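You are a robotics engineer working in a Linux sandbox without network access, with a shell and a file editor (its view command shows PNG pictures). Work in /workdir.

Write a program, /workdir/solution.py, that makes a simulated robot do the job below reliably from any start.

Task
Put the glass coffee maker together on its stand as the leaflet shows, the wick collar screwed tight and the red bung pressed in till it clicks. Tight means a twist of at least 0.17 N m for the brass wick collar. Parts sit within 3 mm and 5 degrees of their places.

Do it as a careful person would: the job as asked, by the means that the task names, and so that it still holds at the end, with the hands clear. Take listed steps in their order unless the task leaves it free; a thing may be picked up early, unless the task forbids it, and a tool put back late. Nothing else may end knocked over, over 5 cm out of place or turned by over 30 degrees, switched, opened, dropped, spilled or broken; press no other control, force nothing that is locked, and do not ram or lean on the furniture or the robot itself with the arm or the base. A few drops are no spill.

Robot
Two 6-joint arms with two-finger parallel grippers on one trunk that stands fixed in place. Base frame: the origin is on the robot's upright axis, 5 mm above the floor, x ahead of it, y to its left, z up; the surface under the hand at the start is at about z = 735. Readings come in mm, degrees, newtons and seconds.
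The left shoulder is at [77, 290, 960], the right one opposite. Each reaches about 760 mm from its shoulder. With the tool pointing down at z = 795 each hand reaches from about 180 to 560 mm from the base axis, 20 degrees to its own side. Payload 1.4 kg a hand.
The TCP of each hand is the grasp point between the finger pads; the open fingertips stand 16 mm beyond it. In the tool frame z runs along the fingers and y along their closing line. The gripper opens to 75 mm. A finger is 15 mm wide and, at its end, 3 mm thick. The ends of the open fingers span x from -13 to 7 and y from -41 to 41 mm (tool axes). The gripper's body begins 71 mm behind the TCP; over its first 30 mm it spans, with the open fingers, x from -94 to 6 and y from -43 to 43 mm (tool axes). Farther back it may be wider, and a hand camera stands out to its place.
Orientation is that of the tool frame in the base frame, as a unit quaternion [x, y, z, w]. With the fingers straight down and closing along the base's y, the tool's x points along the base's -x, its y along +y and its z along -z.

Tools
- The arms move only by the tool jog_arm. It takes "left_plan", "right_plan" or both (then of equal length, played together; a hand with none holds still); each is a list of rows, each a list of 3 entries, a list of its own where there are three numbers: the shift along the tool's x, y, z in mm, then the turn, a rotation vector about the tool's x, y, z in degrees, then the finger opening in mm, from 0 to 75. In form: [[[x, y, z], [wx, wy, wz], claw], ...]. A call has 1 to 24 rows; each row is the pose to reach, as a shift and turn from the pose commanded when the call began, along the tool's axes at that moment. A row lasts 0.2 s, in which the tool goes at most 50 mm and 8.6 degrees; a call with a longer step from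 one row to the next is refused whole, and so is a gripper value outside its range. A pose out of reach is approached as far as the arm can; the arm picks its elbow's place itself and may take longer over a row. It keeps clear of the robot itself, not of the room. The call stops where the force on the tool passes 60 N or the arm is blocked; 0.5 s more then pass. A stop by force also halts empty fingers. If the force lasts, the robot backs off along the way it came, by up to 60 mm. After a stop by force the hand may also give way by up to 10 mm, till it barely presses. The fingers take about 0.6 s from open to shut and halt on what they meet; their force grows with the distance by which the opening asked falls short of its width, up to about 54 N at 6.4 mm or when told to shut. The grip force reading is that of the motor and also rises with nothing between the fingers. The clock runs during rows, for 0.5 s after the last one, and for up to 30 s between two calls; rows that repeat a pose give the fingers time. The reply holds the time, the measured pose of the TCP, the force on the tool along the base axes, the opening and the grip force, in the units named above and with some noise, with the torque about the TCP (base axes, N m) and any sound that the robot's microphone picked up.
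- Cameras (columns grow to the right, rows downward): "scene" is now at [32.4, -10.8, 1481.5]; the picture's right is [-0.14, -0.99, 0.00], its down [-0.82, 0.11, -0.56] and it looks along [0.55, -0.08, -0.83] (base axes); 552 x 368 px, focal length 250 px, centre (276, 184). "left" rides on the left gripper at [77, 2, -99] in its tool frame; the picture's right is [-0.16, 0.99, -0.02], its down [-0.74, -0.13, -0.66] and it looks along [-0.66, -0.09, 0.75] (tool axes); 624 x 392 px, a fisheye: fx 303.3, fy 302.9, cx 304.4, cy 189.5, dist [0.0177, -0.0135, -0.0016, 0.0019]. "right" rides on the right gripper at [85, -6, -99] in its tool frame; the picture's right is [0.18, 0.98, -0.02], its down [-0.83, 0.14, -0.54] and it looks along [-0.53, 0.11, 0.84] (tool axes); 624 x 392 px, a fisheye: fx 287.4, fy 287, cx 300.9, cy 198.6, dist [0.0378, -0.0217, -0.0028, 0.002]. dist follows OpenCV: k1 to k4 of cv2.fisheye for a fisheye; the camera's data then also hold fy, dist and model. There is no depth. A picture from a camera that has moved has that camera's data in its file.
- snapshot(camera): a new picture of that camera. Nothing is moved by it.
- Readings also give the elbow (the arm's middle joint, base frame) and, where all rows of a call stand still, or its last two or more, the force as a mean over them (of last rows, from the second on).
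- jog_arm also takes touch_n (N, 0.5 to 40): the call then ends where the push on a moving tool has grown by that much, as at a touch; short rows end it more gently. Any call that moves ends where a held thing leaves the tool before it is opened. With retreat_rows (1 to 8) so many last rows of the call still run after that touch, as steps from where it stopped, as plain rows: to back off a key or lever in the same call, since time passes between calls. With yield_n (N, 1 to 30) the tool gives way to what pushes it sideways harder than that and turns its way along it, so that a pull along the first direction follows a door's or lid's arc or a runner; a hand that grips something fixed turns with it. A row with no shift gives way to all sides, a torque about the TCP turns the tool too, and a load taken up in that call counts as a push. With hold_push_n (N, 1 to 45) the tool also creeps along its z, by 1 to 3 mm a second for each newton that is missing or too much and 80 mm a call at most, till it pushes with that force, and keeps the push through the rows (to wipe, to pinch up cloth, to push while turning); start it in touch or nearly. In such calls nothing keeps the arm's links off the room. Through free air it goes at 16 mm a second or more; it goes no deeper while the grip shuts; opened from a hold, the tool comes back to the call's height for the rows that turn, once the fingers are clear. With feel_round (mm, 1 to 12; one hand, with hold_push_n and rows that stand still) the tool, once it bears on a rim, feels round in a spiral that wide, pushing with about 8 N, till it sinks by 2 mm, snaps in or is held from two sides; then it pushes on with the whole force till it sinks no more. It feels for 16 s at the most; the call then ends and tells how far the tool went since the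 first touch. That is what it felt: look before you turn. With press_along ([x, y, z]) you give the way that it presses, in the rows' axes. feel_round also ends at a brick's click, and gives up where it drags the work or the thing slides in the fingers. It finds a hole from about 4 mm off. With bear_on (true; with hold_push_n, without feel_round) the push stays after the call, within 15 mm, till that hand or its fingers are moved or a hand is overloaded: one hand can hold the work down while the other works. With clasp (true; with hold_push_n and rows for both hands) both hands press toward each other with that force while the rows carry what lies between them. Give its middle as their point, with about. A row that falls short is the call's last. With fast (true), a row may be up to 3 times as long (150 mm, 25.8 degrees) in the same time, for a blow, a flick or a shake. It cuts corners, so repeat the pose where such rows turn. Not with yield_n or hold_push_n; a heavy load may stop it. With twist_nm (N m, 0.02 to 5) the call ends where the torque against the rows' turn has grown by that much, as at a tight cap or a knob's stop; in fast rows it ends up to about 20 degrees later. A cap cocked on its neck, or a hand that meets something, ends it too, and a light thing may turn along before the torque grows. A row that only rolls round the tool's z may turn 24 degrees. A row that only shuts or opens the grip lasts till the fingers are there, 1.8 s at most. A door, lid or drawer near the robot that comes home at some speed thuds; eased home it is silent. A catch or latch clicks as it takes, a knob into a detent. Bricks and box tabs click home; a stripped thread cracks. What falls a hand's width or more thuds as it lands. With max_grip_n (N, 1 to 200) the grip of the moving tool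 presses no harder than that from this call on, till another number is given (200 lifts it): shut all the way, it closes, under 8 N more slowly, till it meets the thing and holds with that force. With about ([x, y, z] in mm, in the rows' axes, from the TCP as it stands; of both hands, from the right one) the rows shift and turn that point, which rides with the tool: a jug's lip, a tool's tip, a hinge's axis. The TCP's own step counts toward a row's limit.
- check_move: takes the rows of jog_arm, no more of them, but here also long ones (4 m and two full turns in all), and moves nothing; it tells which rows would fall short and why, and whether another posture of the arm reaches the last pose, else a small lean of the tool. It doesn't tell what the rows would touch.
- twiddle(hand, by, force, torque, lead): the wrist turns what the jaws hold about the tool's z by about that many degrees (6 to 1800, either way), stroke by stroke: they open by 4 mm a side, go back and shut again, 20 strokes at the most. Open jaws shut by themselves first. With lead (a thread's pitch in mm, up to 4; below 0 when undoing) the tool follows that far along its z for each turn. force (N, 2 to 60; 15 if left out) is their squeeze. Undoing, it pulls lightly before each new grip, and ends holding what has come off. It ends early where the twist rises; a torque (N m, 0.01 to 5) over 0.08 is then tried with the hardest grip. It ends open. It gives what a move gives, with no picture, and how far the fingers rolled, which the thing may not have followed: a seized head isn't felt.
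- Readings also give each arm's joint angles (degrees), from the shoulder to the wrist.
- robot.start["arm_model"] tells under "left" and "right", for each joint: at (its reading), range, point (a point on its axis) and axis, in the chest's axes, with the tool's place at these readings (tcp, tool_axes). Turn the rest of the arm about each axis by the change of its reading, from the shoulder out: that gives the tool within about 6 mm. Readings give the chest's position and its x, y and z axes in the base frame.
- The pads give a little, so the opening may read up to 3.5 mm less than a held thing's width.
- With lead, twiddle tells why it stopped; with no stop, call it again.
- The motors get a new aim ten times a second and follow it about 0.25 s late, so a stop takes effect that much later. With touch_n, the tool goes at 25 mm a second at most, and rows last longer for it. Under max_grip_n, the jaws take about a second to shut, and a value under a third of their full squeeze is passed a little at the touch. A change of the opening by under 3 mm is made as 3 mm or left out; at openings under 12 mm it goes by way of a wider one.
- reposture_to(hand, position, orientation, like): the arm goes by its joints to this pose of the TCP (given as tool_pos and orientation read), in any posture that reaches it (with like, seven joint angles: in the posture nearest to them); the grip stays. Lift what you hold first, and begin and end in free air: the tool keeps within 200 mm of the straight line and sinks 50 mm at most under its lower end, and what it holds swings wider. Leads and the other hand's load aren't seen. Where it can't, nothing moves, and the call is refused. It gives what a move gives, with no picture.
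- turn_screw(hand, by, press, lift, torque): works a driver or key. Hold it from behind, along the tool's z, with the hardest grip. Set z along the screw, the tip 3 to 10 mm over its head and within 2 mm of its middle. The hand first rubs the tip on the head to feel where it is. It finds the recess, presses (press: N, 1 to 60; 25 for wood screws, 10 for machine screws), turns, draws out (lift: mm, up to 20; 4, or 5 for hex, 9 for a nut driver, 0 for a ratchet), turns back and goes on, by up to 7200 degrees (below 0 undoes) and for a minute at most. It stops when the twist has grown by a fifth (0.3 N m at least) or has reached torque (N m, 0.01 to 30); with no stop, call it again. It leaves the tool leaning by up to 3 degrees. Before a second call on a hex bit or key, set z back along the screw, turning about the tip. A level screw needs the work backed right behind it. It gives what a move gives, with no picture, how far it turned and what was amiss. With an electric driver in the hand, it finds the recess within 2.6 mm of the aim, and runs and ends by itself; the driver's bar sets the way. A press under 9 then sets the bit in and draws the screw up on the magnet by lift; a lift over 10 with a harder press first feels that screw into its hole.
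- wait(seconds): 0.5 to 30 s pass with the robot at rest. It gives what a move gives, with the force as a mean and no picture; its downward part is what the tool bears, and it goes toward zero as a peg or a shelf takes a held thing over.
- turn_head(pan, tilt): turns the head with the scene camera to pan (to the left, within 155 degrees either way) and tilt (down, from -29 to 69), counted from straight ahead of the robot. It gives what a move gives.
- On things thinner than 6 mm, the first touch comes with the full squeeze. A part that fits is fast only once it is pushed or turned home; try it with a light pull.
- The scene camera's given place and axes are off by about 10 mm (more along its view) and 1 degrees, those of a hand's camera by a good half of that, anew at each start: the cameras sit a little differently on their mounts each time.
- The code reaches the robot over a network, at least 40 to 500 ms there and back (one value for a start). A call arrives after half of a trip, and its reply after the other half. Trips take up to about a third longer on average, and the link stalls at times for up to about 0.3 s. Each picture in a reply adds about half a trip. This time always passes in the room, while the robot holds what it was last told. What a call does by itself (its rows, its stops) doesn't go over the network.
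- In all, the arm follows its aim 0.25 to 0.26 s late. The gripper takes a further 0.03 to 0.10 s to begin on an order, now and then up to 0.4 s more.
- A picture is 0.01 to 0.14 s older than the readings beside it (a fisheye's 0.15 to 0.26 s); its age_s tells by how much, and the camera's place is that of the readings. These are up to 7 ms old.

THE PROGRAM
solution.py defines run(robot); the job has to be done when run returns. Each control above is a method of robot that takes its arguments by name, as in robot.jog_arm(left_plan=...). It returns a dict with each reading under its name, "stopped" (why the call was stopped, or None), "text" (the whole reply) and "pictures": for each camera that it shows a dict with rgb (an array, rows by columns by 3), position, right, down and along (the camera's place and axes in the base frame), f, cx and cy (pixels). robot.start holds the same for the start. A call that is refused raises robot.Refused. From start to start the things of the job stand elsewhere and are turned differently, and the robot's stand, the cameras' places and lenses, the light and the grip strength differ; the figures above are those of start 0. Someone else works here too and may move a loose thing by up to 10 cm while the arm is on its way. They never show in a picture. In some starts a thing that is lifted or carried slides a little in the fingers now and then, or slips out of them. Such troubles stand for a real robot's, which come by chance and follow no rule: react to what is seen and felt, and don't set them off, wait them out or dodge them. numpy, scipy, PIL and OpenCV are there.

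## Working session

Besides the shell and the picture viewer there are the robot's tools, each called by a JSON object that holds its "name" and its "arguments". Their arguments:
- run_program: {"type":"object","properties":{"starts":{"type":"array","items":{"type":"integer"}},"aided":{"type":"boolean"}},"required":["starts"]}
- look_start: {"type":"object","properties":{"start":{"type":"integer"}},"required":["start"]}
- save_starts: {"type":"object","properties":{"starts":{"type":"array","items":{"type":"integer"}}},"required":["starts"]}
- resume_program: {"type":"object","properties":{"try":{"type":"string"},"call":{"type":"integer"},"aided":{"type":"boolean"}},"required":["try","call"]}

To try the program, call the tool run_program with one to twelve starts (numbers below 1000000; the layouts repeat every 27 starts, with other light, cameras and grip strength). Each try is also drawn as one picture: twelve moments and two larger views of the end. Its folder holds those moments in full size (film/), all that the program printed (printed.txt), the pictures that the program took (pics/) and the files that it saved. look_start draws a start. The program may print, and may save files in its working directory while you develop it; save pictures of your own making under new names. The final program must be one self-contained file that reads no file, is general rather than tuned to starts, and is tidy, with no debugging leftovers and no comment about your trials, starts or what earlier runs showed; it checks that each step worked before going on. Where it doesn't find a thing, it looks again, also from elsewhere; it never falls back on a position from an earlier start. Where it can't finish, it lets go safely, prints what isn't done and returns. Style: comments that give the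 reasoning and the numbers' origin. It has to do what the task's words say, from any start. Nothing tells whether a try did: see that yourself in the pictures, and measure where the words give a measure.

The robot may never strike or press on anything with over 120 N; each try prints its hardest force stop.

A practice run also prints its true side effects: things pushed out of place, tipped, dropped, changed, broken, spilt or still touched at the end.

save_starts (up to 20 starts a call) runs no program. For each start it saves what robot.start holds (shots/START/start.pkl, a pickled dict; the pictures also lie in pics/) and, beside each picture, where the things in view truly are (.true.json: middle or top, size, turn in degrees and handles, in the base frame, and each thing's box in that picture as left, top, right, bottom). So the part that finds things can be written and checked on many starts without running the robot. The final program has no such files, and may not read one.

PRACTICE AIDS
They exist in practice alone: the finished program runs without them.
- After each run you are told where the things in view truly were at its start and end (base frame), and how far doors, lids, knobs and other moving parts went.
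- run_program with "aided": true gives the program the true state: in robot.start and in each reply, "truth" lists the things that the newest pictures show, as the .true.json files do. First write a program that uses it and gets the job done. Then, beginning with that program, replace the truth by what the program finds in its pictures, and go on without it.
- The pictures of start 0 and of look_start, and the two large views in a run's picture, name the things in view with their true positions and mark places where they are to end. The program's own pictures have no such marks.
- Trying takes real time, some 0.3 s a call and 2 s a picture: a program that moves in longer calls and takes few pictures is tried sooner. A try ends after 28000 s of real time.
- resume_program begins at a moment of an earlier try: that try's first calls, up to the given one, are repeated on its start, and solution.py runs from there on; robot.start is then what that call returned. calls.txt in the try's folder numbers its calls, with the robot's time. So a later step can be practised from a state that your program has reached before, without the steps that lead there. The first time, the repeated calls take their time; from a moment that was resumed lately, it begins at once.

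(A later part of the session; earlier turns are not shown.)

```bash
cd /workdir && ls && wc -l src/*.py dev/*.py && ls runs | tail -5 && tail -60 runs/026_start5/dbg.txt
```

```text
__pycache__
dev
pics
runs
shots
solution.py
src
src_old
src_v1
start0
v
   137 src/10_geometry.py
   105 src/20_arm.py
   137 src/25_view.py
   131 src/30_calib.py
    78 src/40_shapes.py
    72 src/45_parts.py
   106 src/50_fit.py
    55 src/55_search.py
    73 src/60_world.py
   236 src/70_rig.py
   281 src/80_sight.py
   300 src/85_handle.py
   298 src/90_job.py
    45 dev/ba.py
    40 dev/base0.py
    58 dev/base1.py
    27 dev/cam.py
    50 dev/dry.py
    15 dev/e1.py
    24 dev/e2.py
    19 dev/e3.py
    41 dev/e4.py
   134 dev/fitall.py
    47 dev/fitfinger.py
    40 dev/fitkin.py
    16 dev/full.py
    65 dev/h.py
    32 dev/kin.py
    22 dev/kv.py
     9 dev/ld.py
     4 dev/lib.py
    15 dev/mont.py
    57 dev/sfm.py
     5 dev/t1.py
    13 dev/t10.py
    21 dev/t11.py
    14 dev/t2.py
     9 dev/t3.py
    16 dev/t4.py
    11 dev/t5.py
     7 dev/t6.py
    12 dev/t7.py
    17 dev/t8.py
    12 dev/t9.py
    14 dev/t_cal.py
    11 dev/t_fit.py
    35 dev/vw.py
    37 dev/x1.py
    29 dev/x10.py
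    26 dev/x11.py
     1 dev/x12.py
    23 dev/x2.py
    16 dev/x3.py
    21 dev/x4.py
    13 dev/x5.py
    10 dev/x6.py
    14 dev/x7.py
    16 dev/x8.py
    12 dev/x9.py
  3184 total
022_start5
023_start5
024_start5
025_start5
026_start5
     fit lamp     [365] d [-0.2  0.  -0.3] rot [-0.2  1.   0.3] share 0.60 n 300
365 528s >bring right Berth(position=array([447.24, -90.63, 741.91]), rise=0, lean=0, touching=(), hands=('left', 'right'), pitches=None)
366 534s >measure_grip right
     fit lamp     [368] d [ 0.4 -0.1 -0.4] rot [-0.  -0.7  0.1] share 0.57 n 313
     fit lamp     [368] d [ 0.4 -0.1 -0.5] rot [-0.  -1.1  0.1] share 0.59 n 300
370 536s >check stand left
     fit stand    [370] d [-0.9  1.3  1.4] rot [ 0.   0.  -0.3] share 0.68 n 416
370 536s >set_down right Berth(position=array([446.38, -89.  , 743.29]), rise=0, lean=0, touching=(), hands=('left', 'right'), pitches=None) 13.398968356867332
375 543s >release right
380 561s >review left [389.3 -78.6 737.3] {'globe'}
     fit stand    [382] d [-0.2  0.7  0.6] rot [0.  0.  0.1] share 0.65 n 650
     fit lamp     [382] d [1.8 2.5 0.4] rot [-0.3 -0.  -0. ] share 0.78 n 247
387 574s >is_home lamp left
     fit ^stand   [389] d [-2.3 -1.3  0.4] rot [-0.  0.  0.] share 0.60 n 659
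     fit lamp     [389] d [ 2.   0.2 -0.5] rot [-0.3  0.4  0. ] share 0.73 n 228
389 575s >watch right
     fit ^stand   [389] d [-2.3 -1.3  0.4] rot [-0.  0.  0.] share 0.60 n 659
     fit ^stand   [393] d [ 0.7 -1.9 -0.9] rot [-0.  0.  0.] share 0.86 n 661
     fit ^stand   [396] d [ 0.8 -2.5 -1.3] rot [0. 0. 0.] share 0.83 n 753
     fit lamp     [389, 393, 396] d [-0.7 -0.9  0.4] rot [-0.6  0.  -0. ] share 0.64 n 553
== mark step3 call 396
      truth stand  [481.0, -97.0, 777.0] yaw -100.0 tilt 0 [732.0, 822.0]
      truth burner  [492.0, -99.0, 765.0] yaw 111.0 tilt 0 [746.0, 784.0]
      truth globe  [563.0, 192.0, 795.0] yaw -85.0 tilt 0 [732.0, 857.0]
      truth funnel  [538.0, -348.0, 843.0] yaw -92.0 tilt 0 [747.0, 939.0]
      truth rod  [541.0, -258.0, 798.0] yaw -92.0 tilt 0 [749.0, 847.0]
      truth lid  [352.0, -208.0, 750.0] yaw -114.0 tilt 0 [732.0, 767.0]
      truth collar  [492.0, -99.0, 787.0] yaw 52.0 tilt 0 [776.0, 798.0]
      truth bung  [463.0, 165.0, 746.0] yaw -101.0 tilt 0 [732.0, 759.0]
      truth leaflet  [735.0, 159.0, 865.0] yaw -89.0 tilt 0 [732.0, 998.0]
396 587s >assemble globe
396 587s >fetch globe Berth(position=array([497.32, -97.6 , 800.39]), rise=28.5, lean=0, touching=('stand',), hands=('left', 'right'), pitches=None)
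399 600s >pick globe Plan(score=34.0, hand='left', pitch=50)
401 606s >review left [569.4 192.2 723.5] set()
401 606s >close_on left globe -11.937413348421348
     fit globe    [403] d [ 0.6 -0.1  0.1] rot [-0.  0. -0.] share 0.60 n 253
     fit globe    [413] d [-0.6  0.3  0.3] rot [-0.  0. -0.] share 0.60 n 321
422 627s >measure_grip left
     fit globe    [424] d [ 0.4 -0.4 -0.4] rot [ 0.4  0.5 -0.5] share 0.68 n 228
     fit globe    [424] d [ 0.5 -0.4 -0.6] rot [ 0.4  0.6 -0.5] share 0.65 n 228
424 628s >insert left
424 628s >bring left Berth(position=array([497.32, -97.6 , 800.39]), rise=28.5, lean=0, touching=('stand',), hands=('left', 'right'), pitches=None)
426 636s >measure_grip left
     fit globe    [428] d [ 0.3  0.3 -0.2] rot [-0.1  0.3  0.1] share 0.66 n 239
     fit globe    [428] d [ 0.4  0.4 -0.8] rot [-0.1 -0.2  0.1] share 0.60 n 240
428 637s >line_up left -42.2689642026446
434 642s >watch right
     fit ^stand   [437] d [ 1.4 -0.9 -2.1] rot [0. 0. 0.] share 0.71 n 316
     fit ^stand   [440] d [ 1.2 -1.3 -1.6] rot [ 0.  0. -0.] share 0.75 n 316
     fit ^stand   [442] d [0. 0. 0.] rot [0. 0. 0.] share 0.00 n 0
     fit globe    [437, 440] d [ 1.3 -0.5 -0. ] rot [ 0.2 -0.8 -0. ] share 0.67 n 695
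     fit ^stand   [448] d [ 0.9 -1.3 -1.5] rot [0. 0. 0.] share 0.69 n 317
     fit ^stand   [450] d [0. 0. 0.] rot [0. 0. 0.] share 0.00 n 0
     fit globe    [448] d [-1.2  1.5 -0. ] rot [-0.3 -0.  -0. ] share 0.78 n 346
     fit ^stand   [457] d [ 1.1 -1.3 -1.6] rot [0. 0. 0.] share 0.66 n 314
     fit ^stand   [459] d [0. 0. 0.] rot [0. 0. 0.] share 0.00 n 0
     fit globe    [457] d [-0.8 -0.3 -0.2] rot [ 0.  -0.1 -0. ] share 0.75 n 345
     fit ^stand   [467] d [ 0.8 -1.4 -1.5] rot [0. 0. 0.] share 0.69 n 316
     fit ^stand   [469] d [0. 0. 0.] rot [0. 0. 0.] share 0.00 n 0
     fit globe    [467] d [ 0.7  0.8 -0.1] rot [-0.   0.2 -0. ] share 0.78 n 344
```

```bash
cd /workdir && cat src/10_geometry.py src/20_arm.py src/25_view.py src/30_calib.py
```

```text
from collections import namedtuple
from functools import lru_cache
from itertools import combinations, product

import cv2
import numpy as np
from scipy import ndimage, sparse
from scipy.sparse.csgraph import connected_components
from scipy.spatial import cKDTree
from scipy.spatial.transform import Rotation

HANDS = ("left", "right")
SIDE = {"left": 1.0, "right": -1.0}
OTHER = {"left": "right", "right": "left"}
UP = np.array([0.0, 0.0, 1.0])
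BASE = np.eye(4)


# ------------------------------------------------------------------ geometry
# Millimetres and degrees throughout; a pose is a 4 x 4 matrix.

def unit(v):
    v = np.asarray(v, float)
    return v / np.maximum(np.linalg.norm(v, axis=-1, keepdims=True), 1e-12)


def skew(v):
    """Cross-product matrices of one vector or of many."""
    return np.cross(np.eye(3), np.asarray(v, float)[..., None, :])


def turn(rotvec):
    return cv2.Rodrigues(np.radians(np.asarray(rotvec, float)))[0]


def turn_of(matrix):
    return Rotation.from_matrix(matrix).as_rotvec(degrees=True)


def nearest_turn(matrix):
    """The rotation that a matrix of rounded figures stands for."""
    return Rotation.from_matrix(matrix).as_matrix()


def pose(position=(0, 0, 0), axes=np.eye(3)):
    T = np.eye(4)
    T[:3, :3], T[:3, 3] = axes, position
    return T


def inverse(T):
    return pose(-T[:3, :3].T @ T[:3, 3], T[:3, :3].T)


def apply(T, points):
    return np.asarray(points, float) @ T[:3, :3].T + T[:3, 3]


def shifted(T, shift):
    return pose(T[:3, 3] + shift, T[:3, :3])


def between(A, B, t):
    """The pose at the share t of the straight way from A to B."""
    return pose(A[:3, 3] + t * (B[:3, 3] - A[:3, 3]), A[:3, :3] @ turn(t * turn_of(A[:3, :3].T @ B[:3, :3])))


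def apart(A, B):
    """Distance and angle between two poses."""
    return float(np.linalg.norm(B[:3, 3] - A[:3, 3])), float(np.linalg.norm(turn_of(A[:3, :3].T @ B[:3, :3])))


def spun(T, angle):
    """T after a turn about its own z axis."""
    return T @ pose(axes=turn([0, 0, angle]))


def heading(yaw):
    return np.array([np.cos(np.radians(yaw)), np.sin(np.radians(yaw)), 0.0])


def bearing(v):
    return float(np.degrees(np.arctan2(v[1], v[0])))


def wrap(angle):
    return (angle + 180.0) % 360.0 - 180.0


def lean(T):
    """Angle between a part's axis and the vertical."""
    return float(np.degrees(np.arccos(np.clip(T[2, 2], -1, 1))))


def hand_axes(yaw, pitch):
    """Tool axes with a level closing line: pitch 0 points the fingers down, 90 ahead along yaw."""
    return turn([0, 0, yaw]) @ turn([0, -pitch, 0]) @ np.diag([-1.0, 1.0, -1.0])


def hand_yaw(T):
    return bearing(np.cross(T[:3, 1], UP))


class Lens:
    """The pinhole or fisheye model that comes with a picture."""

    def __init__(self, picture):
        self.f = np.array([picture["f"], picture.get("fy", picture["f"])])
        self.c = np.array([picture["cx"], picture["cy"]])
        self.k = np.array(picture["dist"]) if "dist" in picture else None

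    def _stretch(self, angle):
        a = angle * angle
        return 1 + a * (self.k[0] + a * (self.k[1] + a * (self.k[2] + a * self.k[3])))

    def project(self, q):
        if self.k is None:
            return q[..., :2] / np.maximum(q[..., 2:], 1e-3) * self.f + self.c
        r = np.maximum(np.hypot(q[..., 0], q[..., 1]), 1e-9)
        angle = np.minimum(np.arctan2(r, q[..., 2]), 1.5)
        return q[..., :2] * (angle * self._stretch(angle) / r)[..., None] * self.f + self.c

    def jacobian(self, q):
        return np.stack([self.project(q + e) - self.project(q - e) for e in 0.05 * np.eye(3)], -1) / 0.1

    def rays(self, pixels):
        m = (np.asarray(pixels, float) - self.c) / self.f
        if self.k is None:
            return unit(np.concatenate([m, np.ones_like(m[..., :1])], -1))
        angle = r = np.maximum(np.linalg.norm(m, axis=-1), 1e-9)
        for _ in range(6):
            angle = r / self._stretch(angle)
        return np.concatenate([m * (np.sin(angle) / r)[..., None], np.cos(angle)[..., None]], -1)


def camera_pose(picture):
    return pose(picture["position"], nearest_turn(np.array([picture["right"], picture["down"], picture["along"]]).T))


# ---------------------------------------------------------------- arm model

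REAL_JOINTS = [0, 1, 3, 4, 5, 6]    # the third of the seven readings is a joint that this arm lacks
# Masses (kg) of the links beyond joints 2 to 6, estimated from their size, and the give of each
# joint (degrees per N m) that, with these masses, accounts for the sag that the cameras measure.
LINK_MASS = np.array([1.4, 1.0, 0.45, 0.4, 0.7])
JOINT_GIVE = np.array([0.0, 0.05, 0.04, 0.2, 0.8, 0.0])
BACKLASH = np.array([0.08, 0, 0, 0, 0, 0])    # degrees either way; gravity takes it up in the other joints
OFFSETS, CAMERA, SAG, FOOTING = slice(0, 6), slice(6, 12), 12, slice(13, 18)


class ArmModel:
    """Kinematics of one arm, and the errors of its readings as far as they are calibrated.

    `error` holds the joints' constant offsets, the camera's shift and turn in its own axes, the
    relative size of the sag under gravity less one, and the shift and tilt of the arm's foot.
    """

    def __init__(self, start, hand):
        model = start["arm_model"][hand]
        chest = pose(start["chest position"], nearest_turn(np.array(start["chest axes"]).T))
        self.hand = hand
        self.home = np.array(model["at"])[REAL_JOINTS]
        self.limits = np.array(model["range"])[REAL_JOINTS]
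        self.points = apply(chest, np.array(model["point"])[REAL_JOINTS])
        self.axes = unit(np.array(model["axis"])[REAL_JOINTS] @ chest[:3, :3].T)
        self.tool = chest @ pose(model["tcp"], nearest_turn(np.array(model["tool_axes"]).T))
        self.base = self.points[0] * [1, 1, 0]
        self.error = np.zeros(18)
        self.mount = inverse(self.read_pose(start)) @ camera_pose(start["pictures"][hand])

    def read_pose(self, reply):
        return pose(reply[self.hand + "_tool_pos"], Rotation.from_quat(reply[self.hand + "_orientation"]).as_matrix())

    def read_joints(self, reply):
        """The motors' angles. They are read to 0.1 degrees, so the tool's position, read to 0.1 mm, refines them."""
        joints = np.array(reply[self.hand + "_joint angles"])[REAL_JOINTS]
        T, J = self.jacobian(joints)
        J = np.radians(J[:3])
        return joints + J.T @ np.linalg.solve(J @ J.T + np.eye(3), reply[self.hand + "_tool_pos"] - T[:3, 3])

    def chain(self, joints):
        """The tool's pose, and a point on each joint's axis with that axis."""
        R, t, points, axes = np.eye(3), np.zeros(3), np.zeros((6, 3)), np.zeros((6, 3))
        for i in range(6):
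            points[i], axes[i] = R @ self.points[i] + t, R @ self.axes[i]
            R = R @ turn(self.axes[i] * (joints[i] - self.home[i]))
            t = points[i] - R @ self.points[i]
        return pose(t, R) @ self.tool, points, axes

    def jacobian(self, joints):
        """The tool's pose, and its shift and turn per radian of each joint."""
        T, points, axes = self.chain(joints)
        return T, np.vstack([(skew(axes) @ (T[:3, 3] - points)[..., None])[..., 0].T, axes.T])

    def invert(self, target, guess):
        """The chain's angles for a pose, or None (damped least squares; a radian counts as 200 mm)."""
        joints, last, scale = np.array(guess, float), np.inf, np.radians([1, 1, 1, 200, 200, 200])
        for _ in range(40):
            T, J = self.jacobian(joints)
            miss = np.r_[target[:3, 3] - T[:3, 3], scale[3:] * turn_of(target[:3, :3] @ T[:3, :3].T)]
            size, J = np.linalg.norm(miss), J * scale[:, None]
            if size < 0.02 or abs(last - size) < 1e-3 * size:
                break
            step = np.linalg.solve(J.T @ J + 0.01 * np.eye(6), J.T @ miss)
            joints, last = joints + step * min(1, 25 / np.abs(step).max()), size
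            joints = np.clip(joints, self.limits[:, 0] - 8, self.limits[:, 1] + 8)
        return joints if size < 0.2 else None

    def sag(self, joints):
        T, points, axes = self.chain(joints)
        centres = np.vstack([(points[1:4] + points[2:5]) / 2, points[5], apply(T, [-40, 0, -95])])
        moments = np.cumsum((centres * LINK_MASS[:, None])[::-1], 0)[::-1]
        masses = np.cumsum(LINK_MASS[::-1])[::-1]
        torque = (skew(moments - masses[:, None] * points[1:]) @ (-9.81e-3 * UP) * axes[1:]).sum(1)
        return JOINT_GIVE * np.r_[0, torque]

    def deviation(self, joints):
        return self.error[OFFSETS] + (1 + self.error[SAG]) * self.sag(joints)

    def footing(self):
        R = turn([*self.error[FOOTING][3:], 0])
        return pose(self.points[0] - R @ self.points[0] + self.error[FOOTING][:3], R)

    def true_chain(self, joints):
        """As chain, but where the arm truly is at these angles of its motors."""
        T, points, axes = self.chain(joints + self.deviation(joints))
        footing = self.footing()
        return footing @ T, apply(footing, points), axes @ footing[:3, :3].T

    def camera(self):
        """The camera's true pose in the tool frame."""
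        return self.mount @ pose(self.error[CAMERA][:3], turn(self.error[CAMERA][3:]))

    def solve(self, target, guess):
        """Motor angles that truly put the tool at the target, or None."""
        links = self.invert(inverse(self.footing()) @ target, guess)
        return None if links is None else links - self.deviation(links - self.error[OFFSETS])

    def slack(self, joints):
        """Degrees left to the nearest joint limit; the elbow is straight at 14, and stiff near it."""
        low = np.maximum(self.limits[:, 0], [-180, -180, 22, -180, 8, -180])
        return float(np.minimum(joints - low, self.limits[:, 1] - joints).min())


# ------------------------------------------------------ gripper and pictures

# Outline of a finger as the hand's camera sees it, measured from pictures at several openings:
# tool x, distance outward from the pad's face, tool z. It runs down the slanted far edge of the
# inner face, round the tip and back up the outer edge.
FINGER_OUTLINE = np.array([[-44.6, 1.9, -30.0], [-18.1, 0.15, -0.3], [-5.2, 0.15, 14.2], [5.1, 0.2, 14.2],
                           [5.7, 2.7, 14.2], [5.9, 7.6, -13.5], [6.05, 21.5, -47.1]])
# The same as functions of z: x of the far edge, and the inner and outer face's distance from the pad's.
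FINGER_FAR_EDGE = ([-57, -44, -30, -0.3, 14.2], [-94, -66, -44.6, -18.1, -5.2])
FINGER_SPLAY = ([-66, 0], [4, 0])
FINGER_THICKNESS = ([-66, -47.1, -13.5, 14.2], [27, 21.5, 7.6, 2.7])


def in_gripper(points, width, margin=0.0):
    """Which points (tool axes) lie in the fingers, the gripper's body or the wrist."""
    x, y, z = points[..., 0], np.abs(points[..., 1]), points[..., 2]
    far_edge, thickness = np.interp(z - margin, *FINGER_FAR_EDGE), np.interp(z - margin, *FINGER_THICKNESS)
    splay = np.interp(z, *FINGER_SPLAY)
    finger = ((z < 14.2 + margin) & (z > -71) & (x < 6 + margin) & (x > far_edge - margin)
              & (y > width / 2 + splay - margin) & (y < width / 2 + thickness + margin))
    body = (z < -58 + margin) & (z > -101) & (np.abs(x + 44) < 50 + margin) & (y < max(45, width / 2 + 27) + margin)
    wrist = (z <= -101) & (z > -260) & (np.hypot(x + 44, y) < 32 + margin)
    return finger | body | wrist


def gripper_depth(lens, mount, width, shape):
    """Per pixel, the distance to the hand's own gripper: infinite where the view is free."""
    rows, columns = np.mgrid[0:shape[0]:2, 0:shape[1]:2]
    rays = (lens.rays(np.dstack([columns, rows])) @ mount[:3, :3].T).astype(np.float32)
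    depth = np.full(rows.shape, np.inf, np.float32)
    # A ray can enter only through the face toward the camera (x = 6) or a finger's inner face.
    with np.errstate(divide="ignore", invalid="ignore"):
        entries = [(5.9 - mount[0, 3]) / rays[..., 0]] + [
            (np.sign(rays[..., 1]) * (width / 2 + inset) - mount[1, 3]) / rays[..., 1] for inset in (0.3, 1.2, 2.5, 4.1)]
    for t in entries + [np.full(rows.shape, d, np.float32) for d in (90, 110, 130)]:
        t = np.clip(np.nan_to_num(t), 0, 400)
        hit = in_gripper(mount[:3, 3] + t[..., None] * rays, width)
        depth[hit] = np.minimum(depth[hit], t[hit])
    return cv2.resize(cv2.erode(depth, np.ones((3, 3))), shape[::-1], interpolation=cv2.INTER_NEAREST)


class View:
    """A picture, with where its camera and both hands were when it was taken."""

    def __init__(self, name, picture, models, joints, widths, loads=()):
        self.name, self.rgb, self.lens = name, np.ascontiguousarray(picture["rgb"]), Lens(picture)
        self.models, self.joints, self.widths, self.loads = models, dict(joints), dict(widths), dict(loads)
        self.T = camera_pose(picture)
        self.features = self.depth = None
        self.open = np.ones(self.rgb.shape[:2], bool)
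        # The square root evens out the contrast of dark and bright things.
        self.smooth = cv2.GaussianBlur(np.sqrt(self.rgb.astype(np.float32) / 255), (0, 0), 0.7)
        self.place()
        if name in HANDS:
            self.mask_gripper()

    def place(self):
        """Work out the true poses of the hands and the camera anew, with the calibration as it stands."""
        self.arms = {hand: self.models[hand].true_chain(self.joints[hand]) for hand in HANDS}
        self.hands = {hand: arm[0] for hand, arm in self.arms.items()}
        if self.name in HANDS:
            self.T = self.hands[self.name] @ self.models[self.name].camera()

    def mask_gripper(self):
        self.depth = gripper_depth(self.lens, self.models[self.name].camera(), self.widths[self.name], self.rgb.shape[:2])
        rows, columns = np.mgrid[:self.rgb.shape[0], :self.rgb.shape[1]]
        self.depth[np.hypot(columns - self.lens.c[0], rows - self.lens.c[1]) > 1.08 * self.lens.f[0]] = 0    # dark corners
        self.open = np.isinf(self.depth)

    def pixels(self, points):
        return self.lens.project(apply(inverse(self.T), points))

    def sees(self, points):
        """Which points lie in the picture and not behind the hand's own gripper."""
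        q = apply(inverse(self.T), points)
        uv = np.round(self.lens.project(q)).astype(int)
        size = np.array(self.rgb.shape[1::-1])
        seen = (q[..., 2] > 5) & ((uv > 2) & (uv < size - 3)).all(-1)
        if self.depth is not None:
            uv = np.clip(uv, 0, size - 1)
            seen &= np.linalg.norm(q, axis=-1) < self.depth[uv[..., 1], uv[..., 0]] - 2
        return seen


def sample(image, pixels):
    """Bilinear samples of an image at an array of pixel positions (rows by columns by 2)."""
    pixels = pixels.astype(np.float32)
    return cv2.remap(image, pixels[..., 0], pixels[..., 1], cv2.INTER_LINEAR, borderMode=cv2.BORDER_REPLICATE)


def peak(profiles):
    """Place of each row's maximum, interpolated by a parabola, and its height."""
    rows = np.arange(len(profiles))
    k = np.clip(profiles.argmax(1), 1, profiles.shape[1] - 2)
    a, b, c = profiles[rows, k - 1], profiles[rows, k], profiles[rows, k + 1]
    return k + np.clip(0.5 * (a - c) / np.minimum(a - 2 * b + c, -1e-9), -1, 1), b


def fit_mount(model, views):
    """The camera's error from the outline of the open fingers: (six values, information, share fitting).

    In the mean of many views the room blurs into a backdrop that is lighter than the fingers.
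    """
    lens, width = views[0].lens, views[0].widths[model.hand]
    image = cv2.GaussianBlur(np.mean([v.rgb.max(2) for v in views], 0).astype(np.float32), (0, 0), 0.6)
    counts = np.maximum(2, np.linalg.norm(np.diff(FINGER_OUTLINE, axis=0), axis=1) // 1.5).astype(int)
    along = np.concatenate([i + (np.arange(n) + 0.5) / n for i, n in enumerate(counts)])
    sides = np.repeat([1, -1], len(along))

    def outline(shift):
        finger = np.stack([np.interp(along + shift, range(len(FINGER_OUTLINE)), c) for c in FINGER_OUTLINE.T], 1)
        finger[:, 1] += width / 2
        return np.vstack([finger, finger * [1, -1, 1]])

    def pixels(error, points):
        return lens.project(apply(inverse(model.mount @ pose(error[:3], turn(error[3:]))), points))

    points, ahead, spread = outline(0), outline(0.01), ERROR_SPREAD[CAMERA]
    fits = []
    # A camera 12 mm off moves the outline by 30 px, so the search begins from a grid of shifts.
    for start in [[x, y, 0, 0, 0, 0] for x in (-8.0, 0.0, 8.0) for y in (-8.0, 0.0, 8.0)]:
        error = np.array(start)
        for reach in (20, 16, 12, 8, 5, 3, 2, 2):
            uv = pixels(error, points)
            outward = unit(pixels(error, ahead) - uv)[:, ::-1] * [1, -1] * sides[:, None]
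            steps = np.arange(-reach - 0.5, reach + 0.6, 0.5)
            line = sample(image, uv[:, None] + steps[:, None] * outward[:, None])
            place, height = peak(line[:, 2:] - line[:, :-2])
            miss = 0.5 * place - reach
            weight = (height > 4) * (uv[:, 1] < image.shape[0] - 4) / (1 + (miss / max(0.3, reach / 3)) ** 2) / 0.3 ** 2
            J = np.stack([((pixels(error + e, points) - uv) * outward).sum(1) / 0.01 for e in 0.01 * np.eye(6)], 1)
            information = J.T @ (J * weight[:, None])
            error = error + np.linalg.solve(information + np.diag(spread ** -2), J.T @ (weight * miss) - error / spread ** 2)
        fits.append((error, information, float(np.mean((np.abs(miss) < 0.5) & (height > 4)))))
    return max(fits, key=lambda fit: fit[2])


# -------------------------------------------------------------- calibration

# Spread expected of ArmModel.error: the wrist's offsets make up the 2 to 6 degrees by which the
# hand may be off, the camera's figures are those of the robot's data sheet, and an arm's foot
# stands about a centimetre and a degree off its drawing.
ERROR_SPREAD = np.array([1.0, 0.5, 0.5, 3.0, 3.0, 3.0, 5.0, 5.0, 5.0, 0.6, 0.6, 0.6, 0.25, 9.0, 5.0, 3.0, 0.5, 1.0])
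ERRORS = len(ERROR_SPREAD)


def find_features(view):
    """SIFT points of a view, off the gripper: pixels, sizes and RootSIFT descriptors."""
    grey = (255 * (cv2.cvtColor(view.rgb, cv2.COLOR_RGB2GRAY) / 255.0) ** 0.7).astype(np.uint8)
    sift = cv2.SIFT_create(1200, contrastThreshold=0.015, enable_precise_upscale=True)
    keys, codes = sift.detectAndCompute(grey, cv2.erode(view.open.astype(np.uint8), np.ones((9, 9))))
    if len(keys) < 2:
        return np.zeros((2, 2)), np.ones(2), np.zeros((2, 128), np.float32)
    codes = np.sqrt(codes / codes.sum(1, keepdims=True)).astype(np.float32)
    return np.array([k.pt for k in keys]), np.array([k.size for k in keys]), codes


def match_features(a, b):
    """Index pairs of the features that two views share and that fit one epipolar geometry."""
    none = np.zeros((0, 2), int)
    if a.T[:3, 2] @ b.T[:3, 2] < 0.5:
        return none
    likeness = a.features[2] @ b.features[2].T
    i = np.arange(len(likeness))
    j, back = likeness.argmax(1), likeness.argmax(0)
    best = likeness[i, j]
    likeness[i, j] = 0
    ra, rb = a.lens.rays(a.features[0]), b.lens.rays(b.features[0][j])
    off_plane = np.cross(ra @ a.T[:3, :3].T, rb @ b.T[:3, :3].T) @ unit(b.T[:3, 3] - a.T[:3, 3])
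    keep = ((1 - best < 0.64 * (1 - likeness.max(1))) & (back[j] == i)    # Lowe's ratio, 0.8 squared
            & (np.abs(off_plane) < 0.17) & (ra[:, 2] > 0.25) & (rb[:, 2] > 0.25))
    if keep.sum() < 14:
        return none
    ra, rb = ra[keep], rb[keep]
    _, fits = cv2.findEssentialMat(ra[:, :2] / ra[:, 2:], rb[:, :2] / rb[:, 2:], np.eye(3), cv2.RANSAC, 0.999, 0.004)
    if fits is None or np.count_nonzero(fits) < 14:
        return none
    return np.c_[i[keep], j[keep]][fits.ravel() > 0]


def feature_tracks(views):
    """Features seen in three views or more: for each sighting its view, point, pixel and size."""
    for view in views:
        if view.features is None:
            view.features = find_features(view)
    first = np.cumsum([0] + [len(v.features[0]) for v in views])
    links = np.vstack([match_features(views[a], views[b]) + [first[a], first[b]]
                       for a in range(len(views)) for b in range(a)])
    count, track = connected_components(
        sparse.coo_matrix((np.ones(len(links)), links.T), (first[-1], first[-1])), directed=False)
    owner = np.repeat(np.arange(len(views)), np.diff(first))
    length = np.bincount(track)
    distinct = np.bincount(np.unique(track * len(views) + owner) // len(views), minlength=count)
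    keep = ((length >= 3) & (distinct >= 0.85 * length))[track]
    return (owner[keep], np.unique(track[keep], return_inverse=True)[1],
            np.vstack([v.features[0] for v in views])[keep], np.concatenate([v.features[1] for v in views])[keep])


def sum_by(index, values, count):
    total = np.zeros((count,) + values.shape[1:])
    np.add.at(total, index, values)
    return total


def error_jacobian(view, points):
    """Pixels of scene points, and their change with the points and with the errors of the view's arm."""
    model, (_, pivots, axes) = view.models[view.name], view.arms[view.name]
    q = apply(inverse(view.T), points)
    J = view.lens.jacobian(q)
    by_point = J @ view.T[:3, :3].T
    by_joint = np.radians(by_point @ np.cross(points[:, None] - pivots, axes).transpose(0, 2, 1))
    by_sag = by_joint @ model.sag(view.joints[view.name])[:, None]
    by_tilt = np.radians(by_point @ skew(points - pivots[0]))[..., :2]
    return view.lens.project(q), by_point, np.concatenate([by_joint, -J, np.radians(J @ skew(q)), by_sag, -by_point, by_tilt], -1)


def adjust_bundle(models, views, mounts):
    """Fit both arms' errors to the features that their cameras saw from many postures.

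    mounts gives, per hand, the camera's error as the fingers' outline shows it, with its
    information matrix. Returns the scene points that fit and the sightings that fit per hand.
    """
    owner, point, pixels, size = feature_tracks(views)
    if len(owner) < 100:
        return np.zeros((0, 3)), dict.fromkeys(HANDS, 0)
    count = point.max() + 1
    of_view = [owner == i for i in range(len(views))]
    block = {hand: slice(n * ERRORS, (n + 1) * ERRORS) for n, hand in enumerate(HANDS)}
    rays = np.zeros((len(owner), 3))
    for view, own in zip(views, of_view):
        rays[own] = view.lens.rays(pixels[own]) @ view.T[:3, :3].T
    eyes = np.array([v.T[:3, 3] for v in views])[owner]
    # Nearest point to its rays, drawn weakly to half a metre's distance where they are parallel.
    across = 1.0005 * np.eye(3) - rays[:, :, None] * rays[:, None, :]
    X = np.linalg.solve(sum_by(point, across, count), sum_by(point, across @ (eyes + 500 * rays)[..., None], count))[..., 0]
    # The tolerance (px) shrinks as the fit improves, so that false matches drop out.
    for tolerance in [20] * 4 + [8] * 3 + [3] * 4 + [1.5] * 4 + [0.8] * 8:
        miss, by_point, by_error = -pixels, np.zeros((len(owner), 2, 3)), np.zeros((len(owner), 2, 2 * ERRORS))
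        for view, own in zip(views, of_view):
            view.place()
            seen, by_point[own], by_error[own, :, block[view.name]] = error_jacobian(view, X[point[own]])
            miss[own] += seen
        distance = np.linalg.norm(miss, axis=1)
        weight = (2 / (1 + (distance / tolerance) ** 2) / np.maximum(1, size / 4) ** 2)[:, None, None]
        weighted_point, weighted_error = (weight * by_point).transpose(0, 2, 1), (weight * by_error).transpose(0, 2, 1)
        Hpp = sum_by(point, weighted_point @ by_point, count)
        Hpp = np.linalg.inv(Hpp * (1 + 1e-4 * np.eye(3)) + 1e-6 * np.eye(3))
        Hep, gp = sum_by(point, weighted_error @ by_point, count), sum_by(point, weighted_point @ miss[..., None], count)
        H = (weighted_error @ by_error).sum(0) - (Hep @ Hpp @ Hep.transpose(0, 2, 1)).sum(0)
        g = ((weighted_error @ miss[..., None]).sum(0) - (Hep @ Hpp @ gp).sum(0))[:, 0]
        for hand in HANDS:
            own, error = block[hand], models[hand].error
            H[own, own] += np.diag(ERROR_SPREAD ** -2)
            g[own] += error * ERROR_SPREAD ** -2
            H[own, own][CAMERA, CAMERA] += mounts[hand][1]
            g[own][CAMERA] += mounts[hand][1] @ (error[CAMERA] - mounts[hand][0])
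        step = -np.linalg.solve(H, g)
        move = -(Hpp @ (gp + Hep.transpose(0, 2, 1) @ step[:, None]))[..., 0]
        X += move * np.minimum(1, 300 / np.maximum(np.linalg.norm(move, axis=1), 1e-9))[:, None]
        for hand in HANDS:
            models[hand].error += step[block[hand]]
    for view in views:
        view.place()
    fits = distance < 1.0
    names = np.array([v.name for v in views])[owner]
    return X[np.bincount(point[fits], minlength=count) >= 3], {h: int((fits & (names == h)).sum()) for h in HANDS}
```

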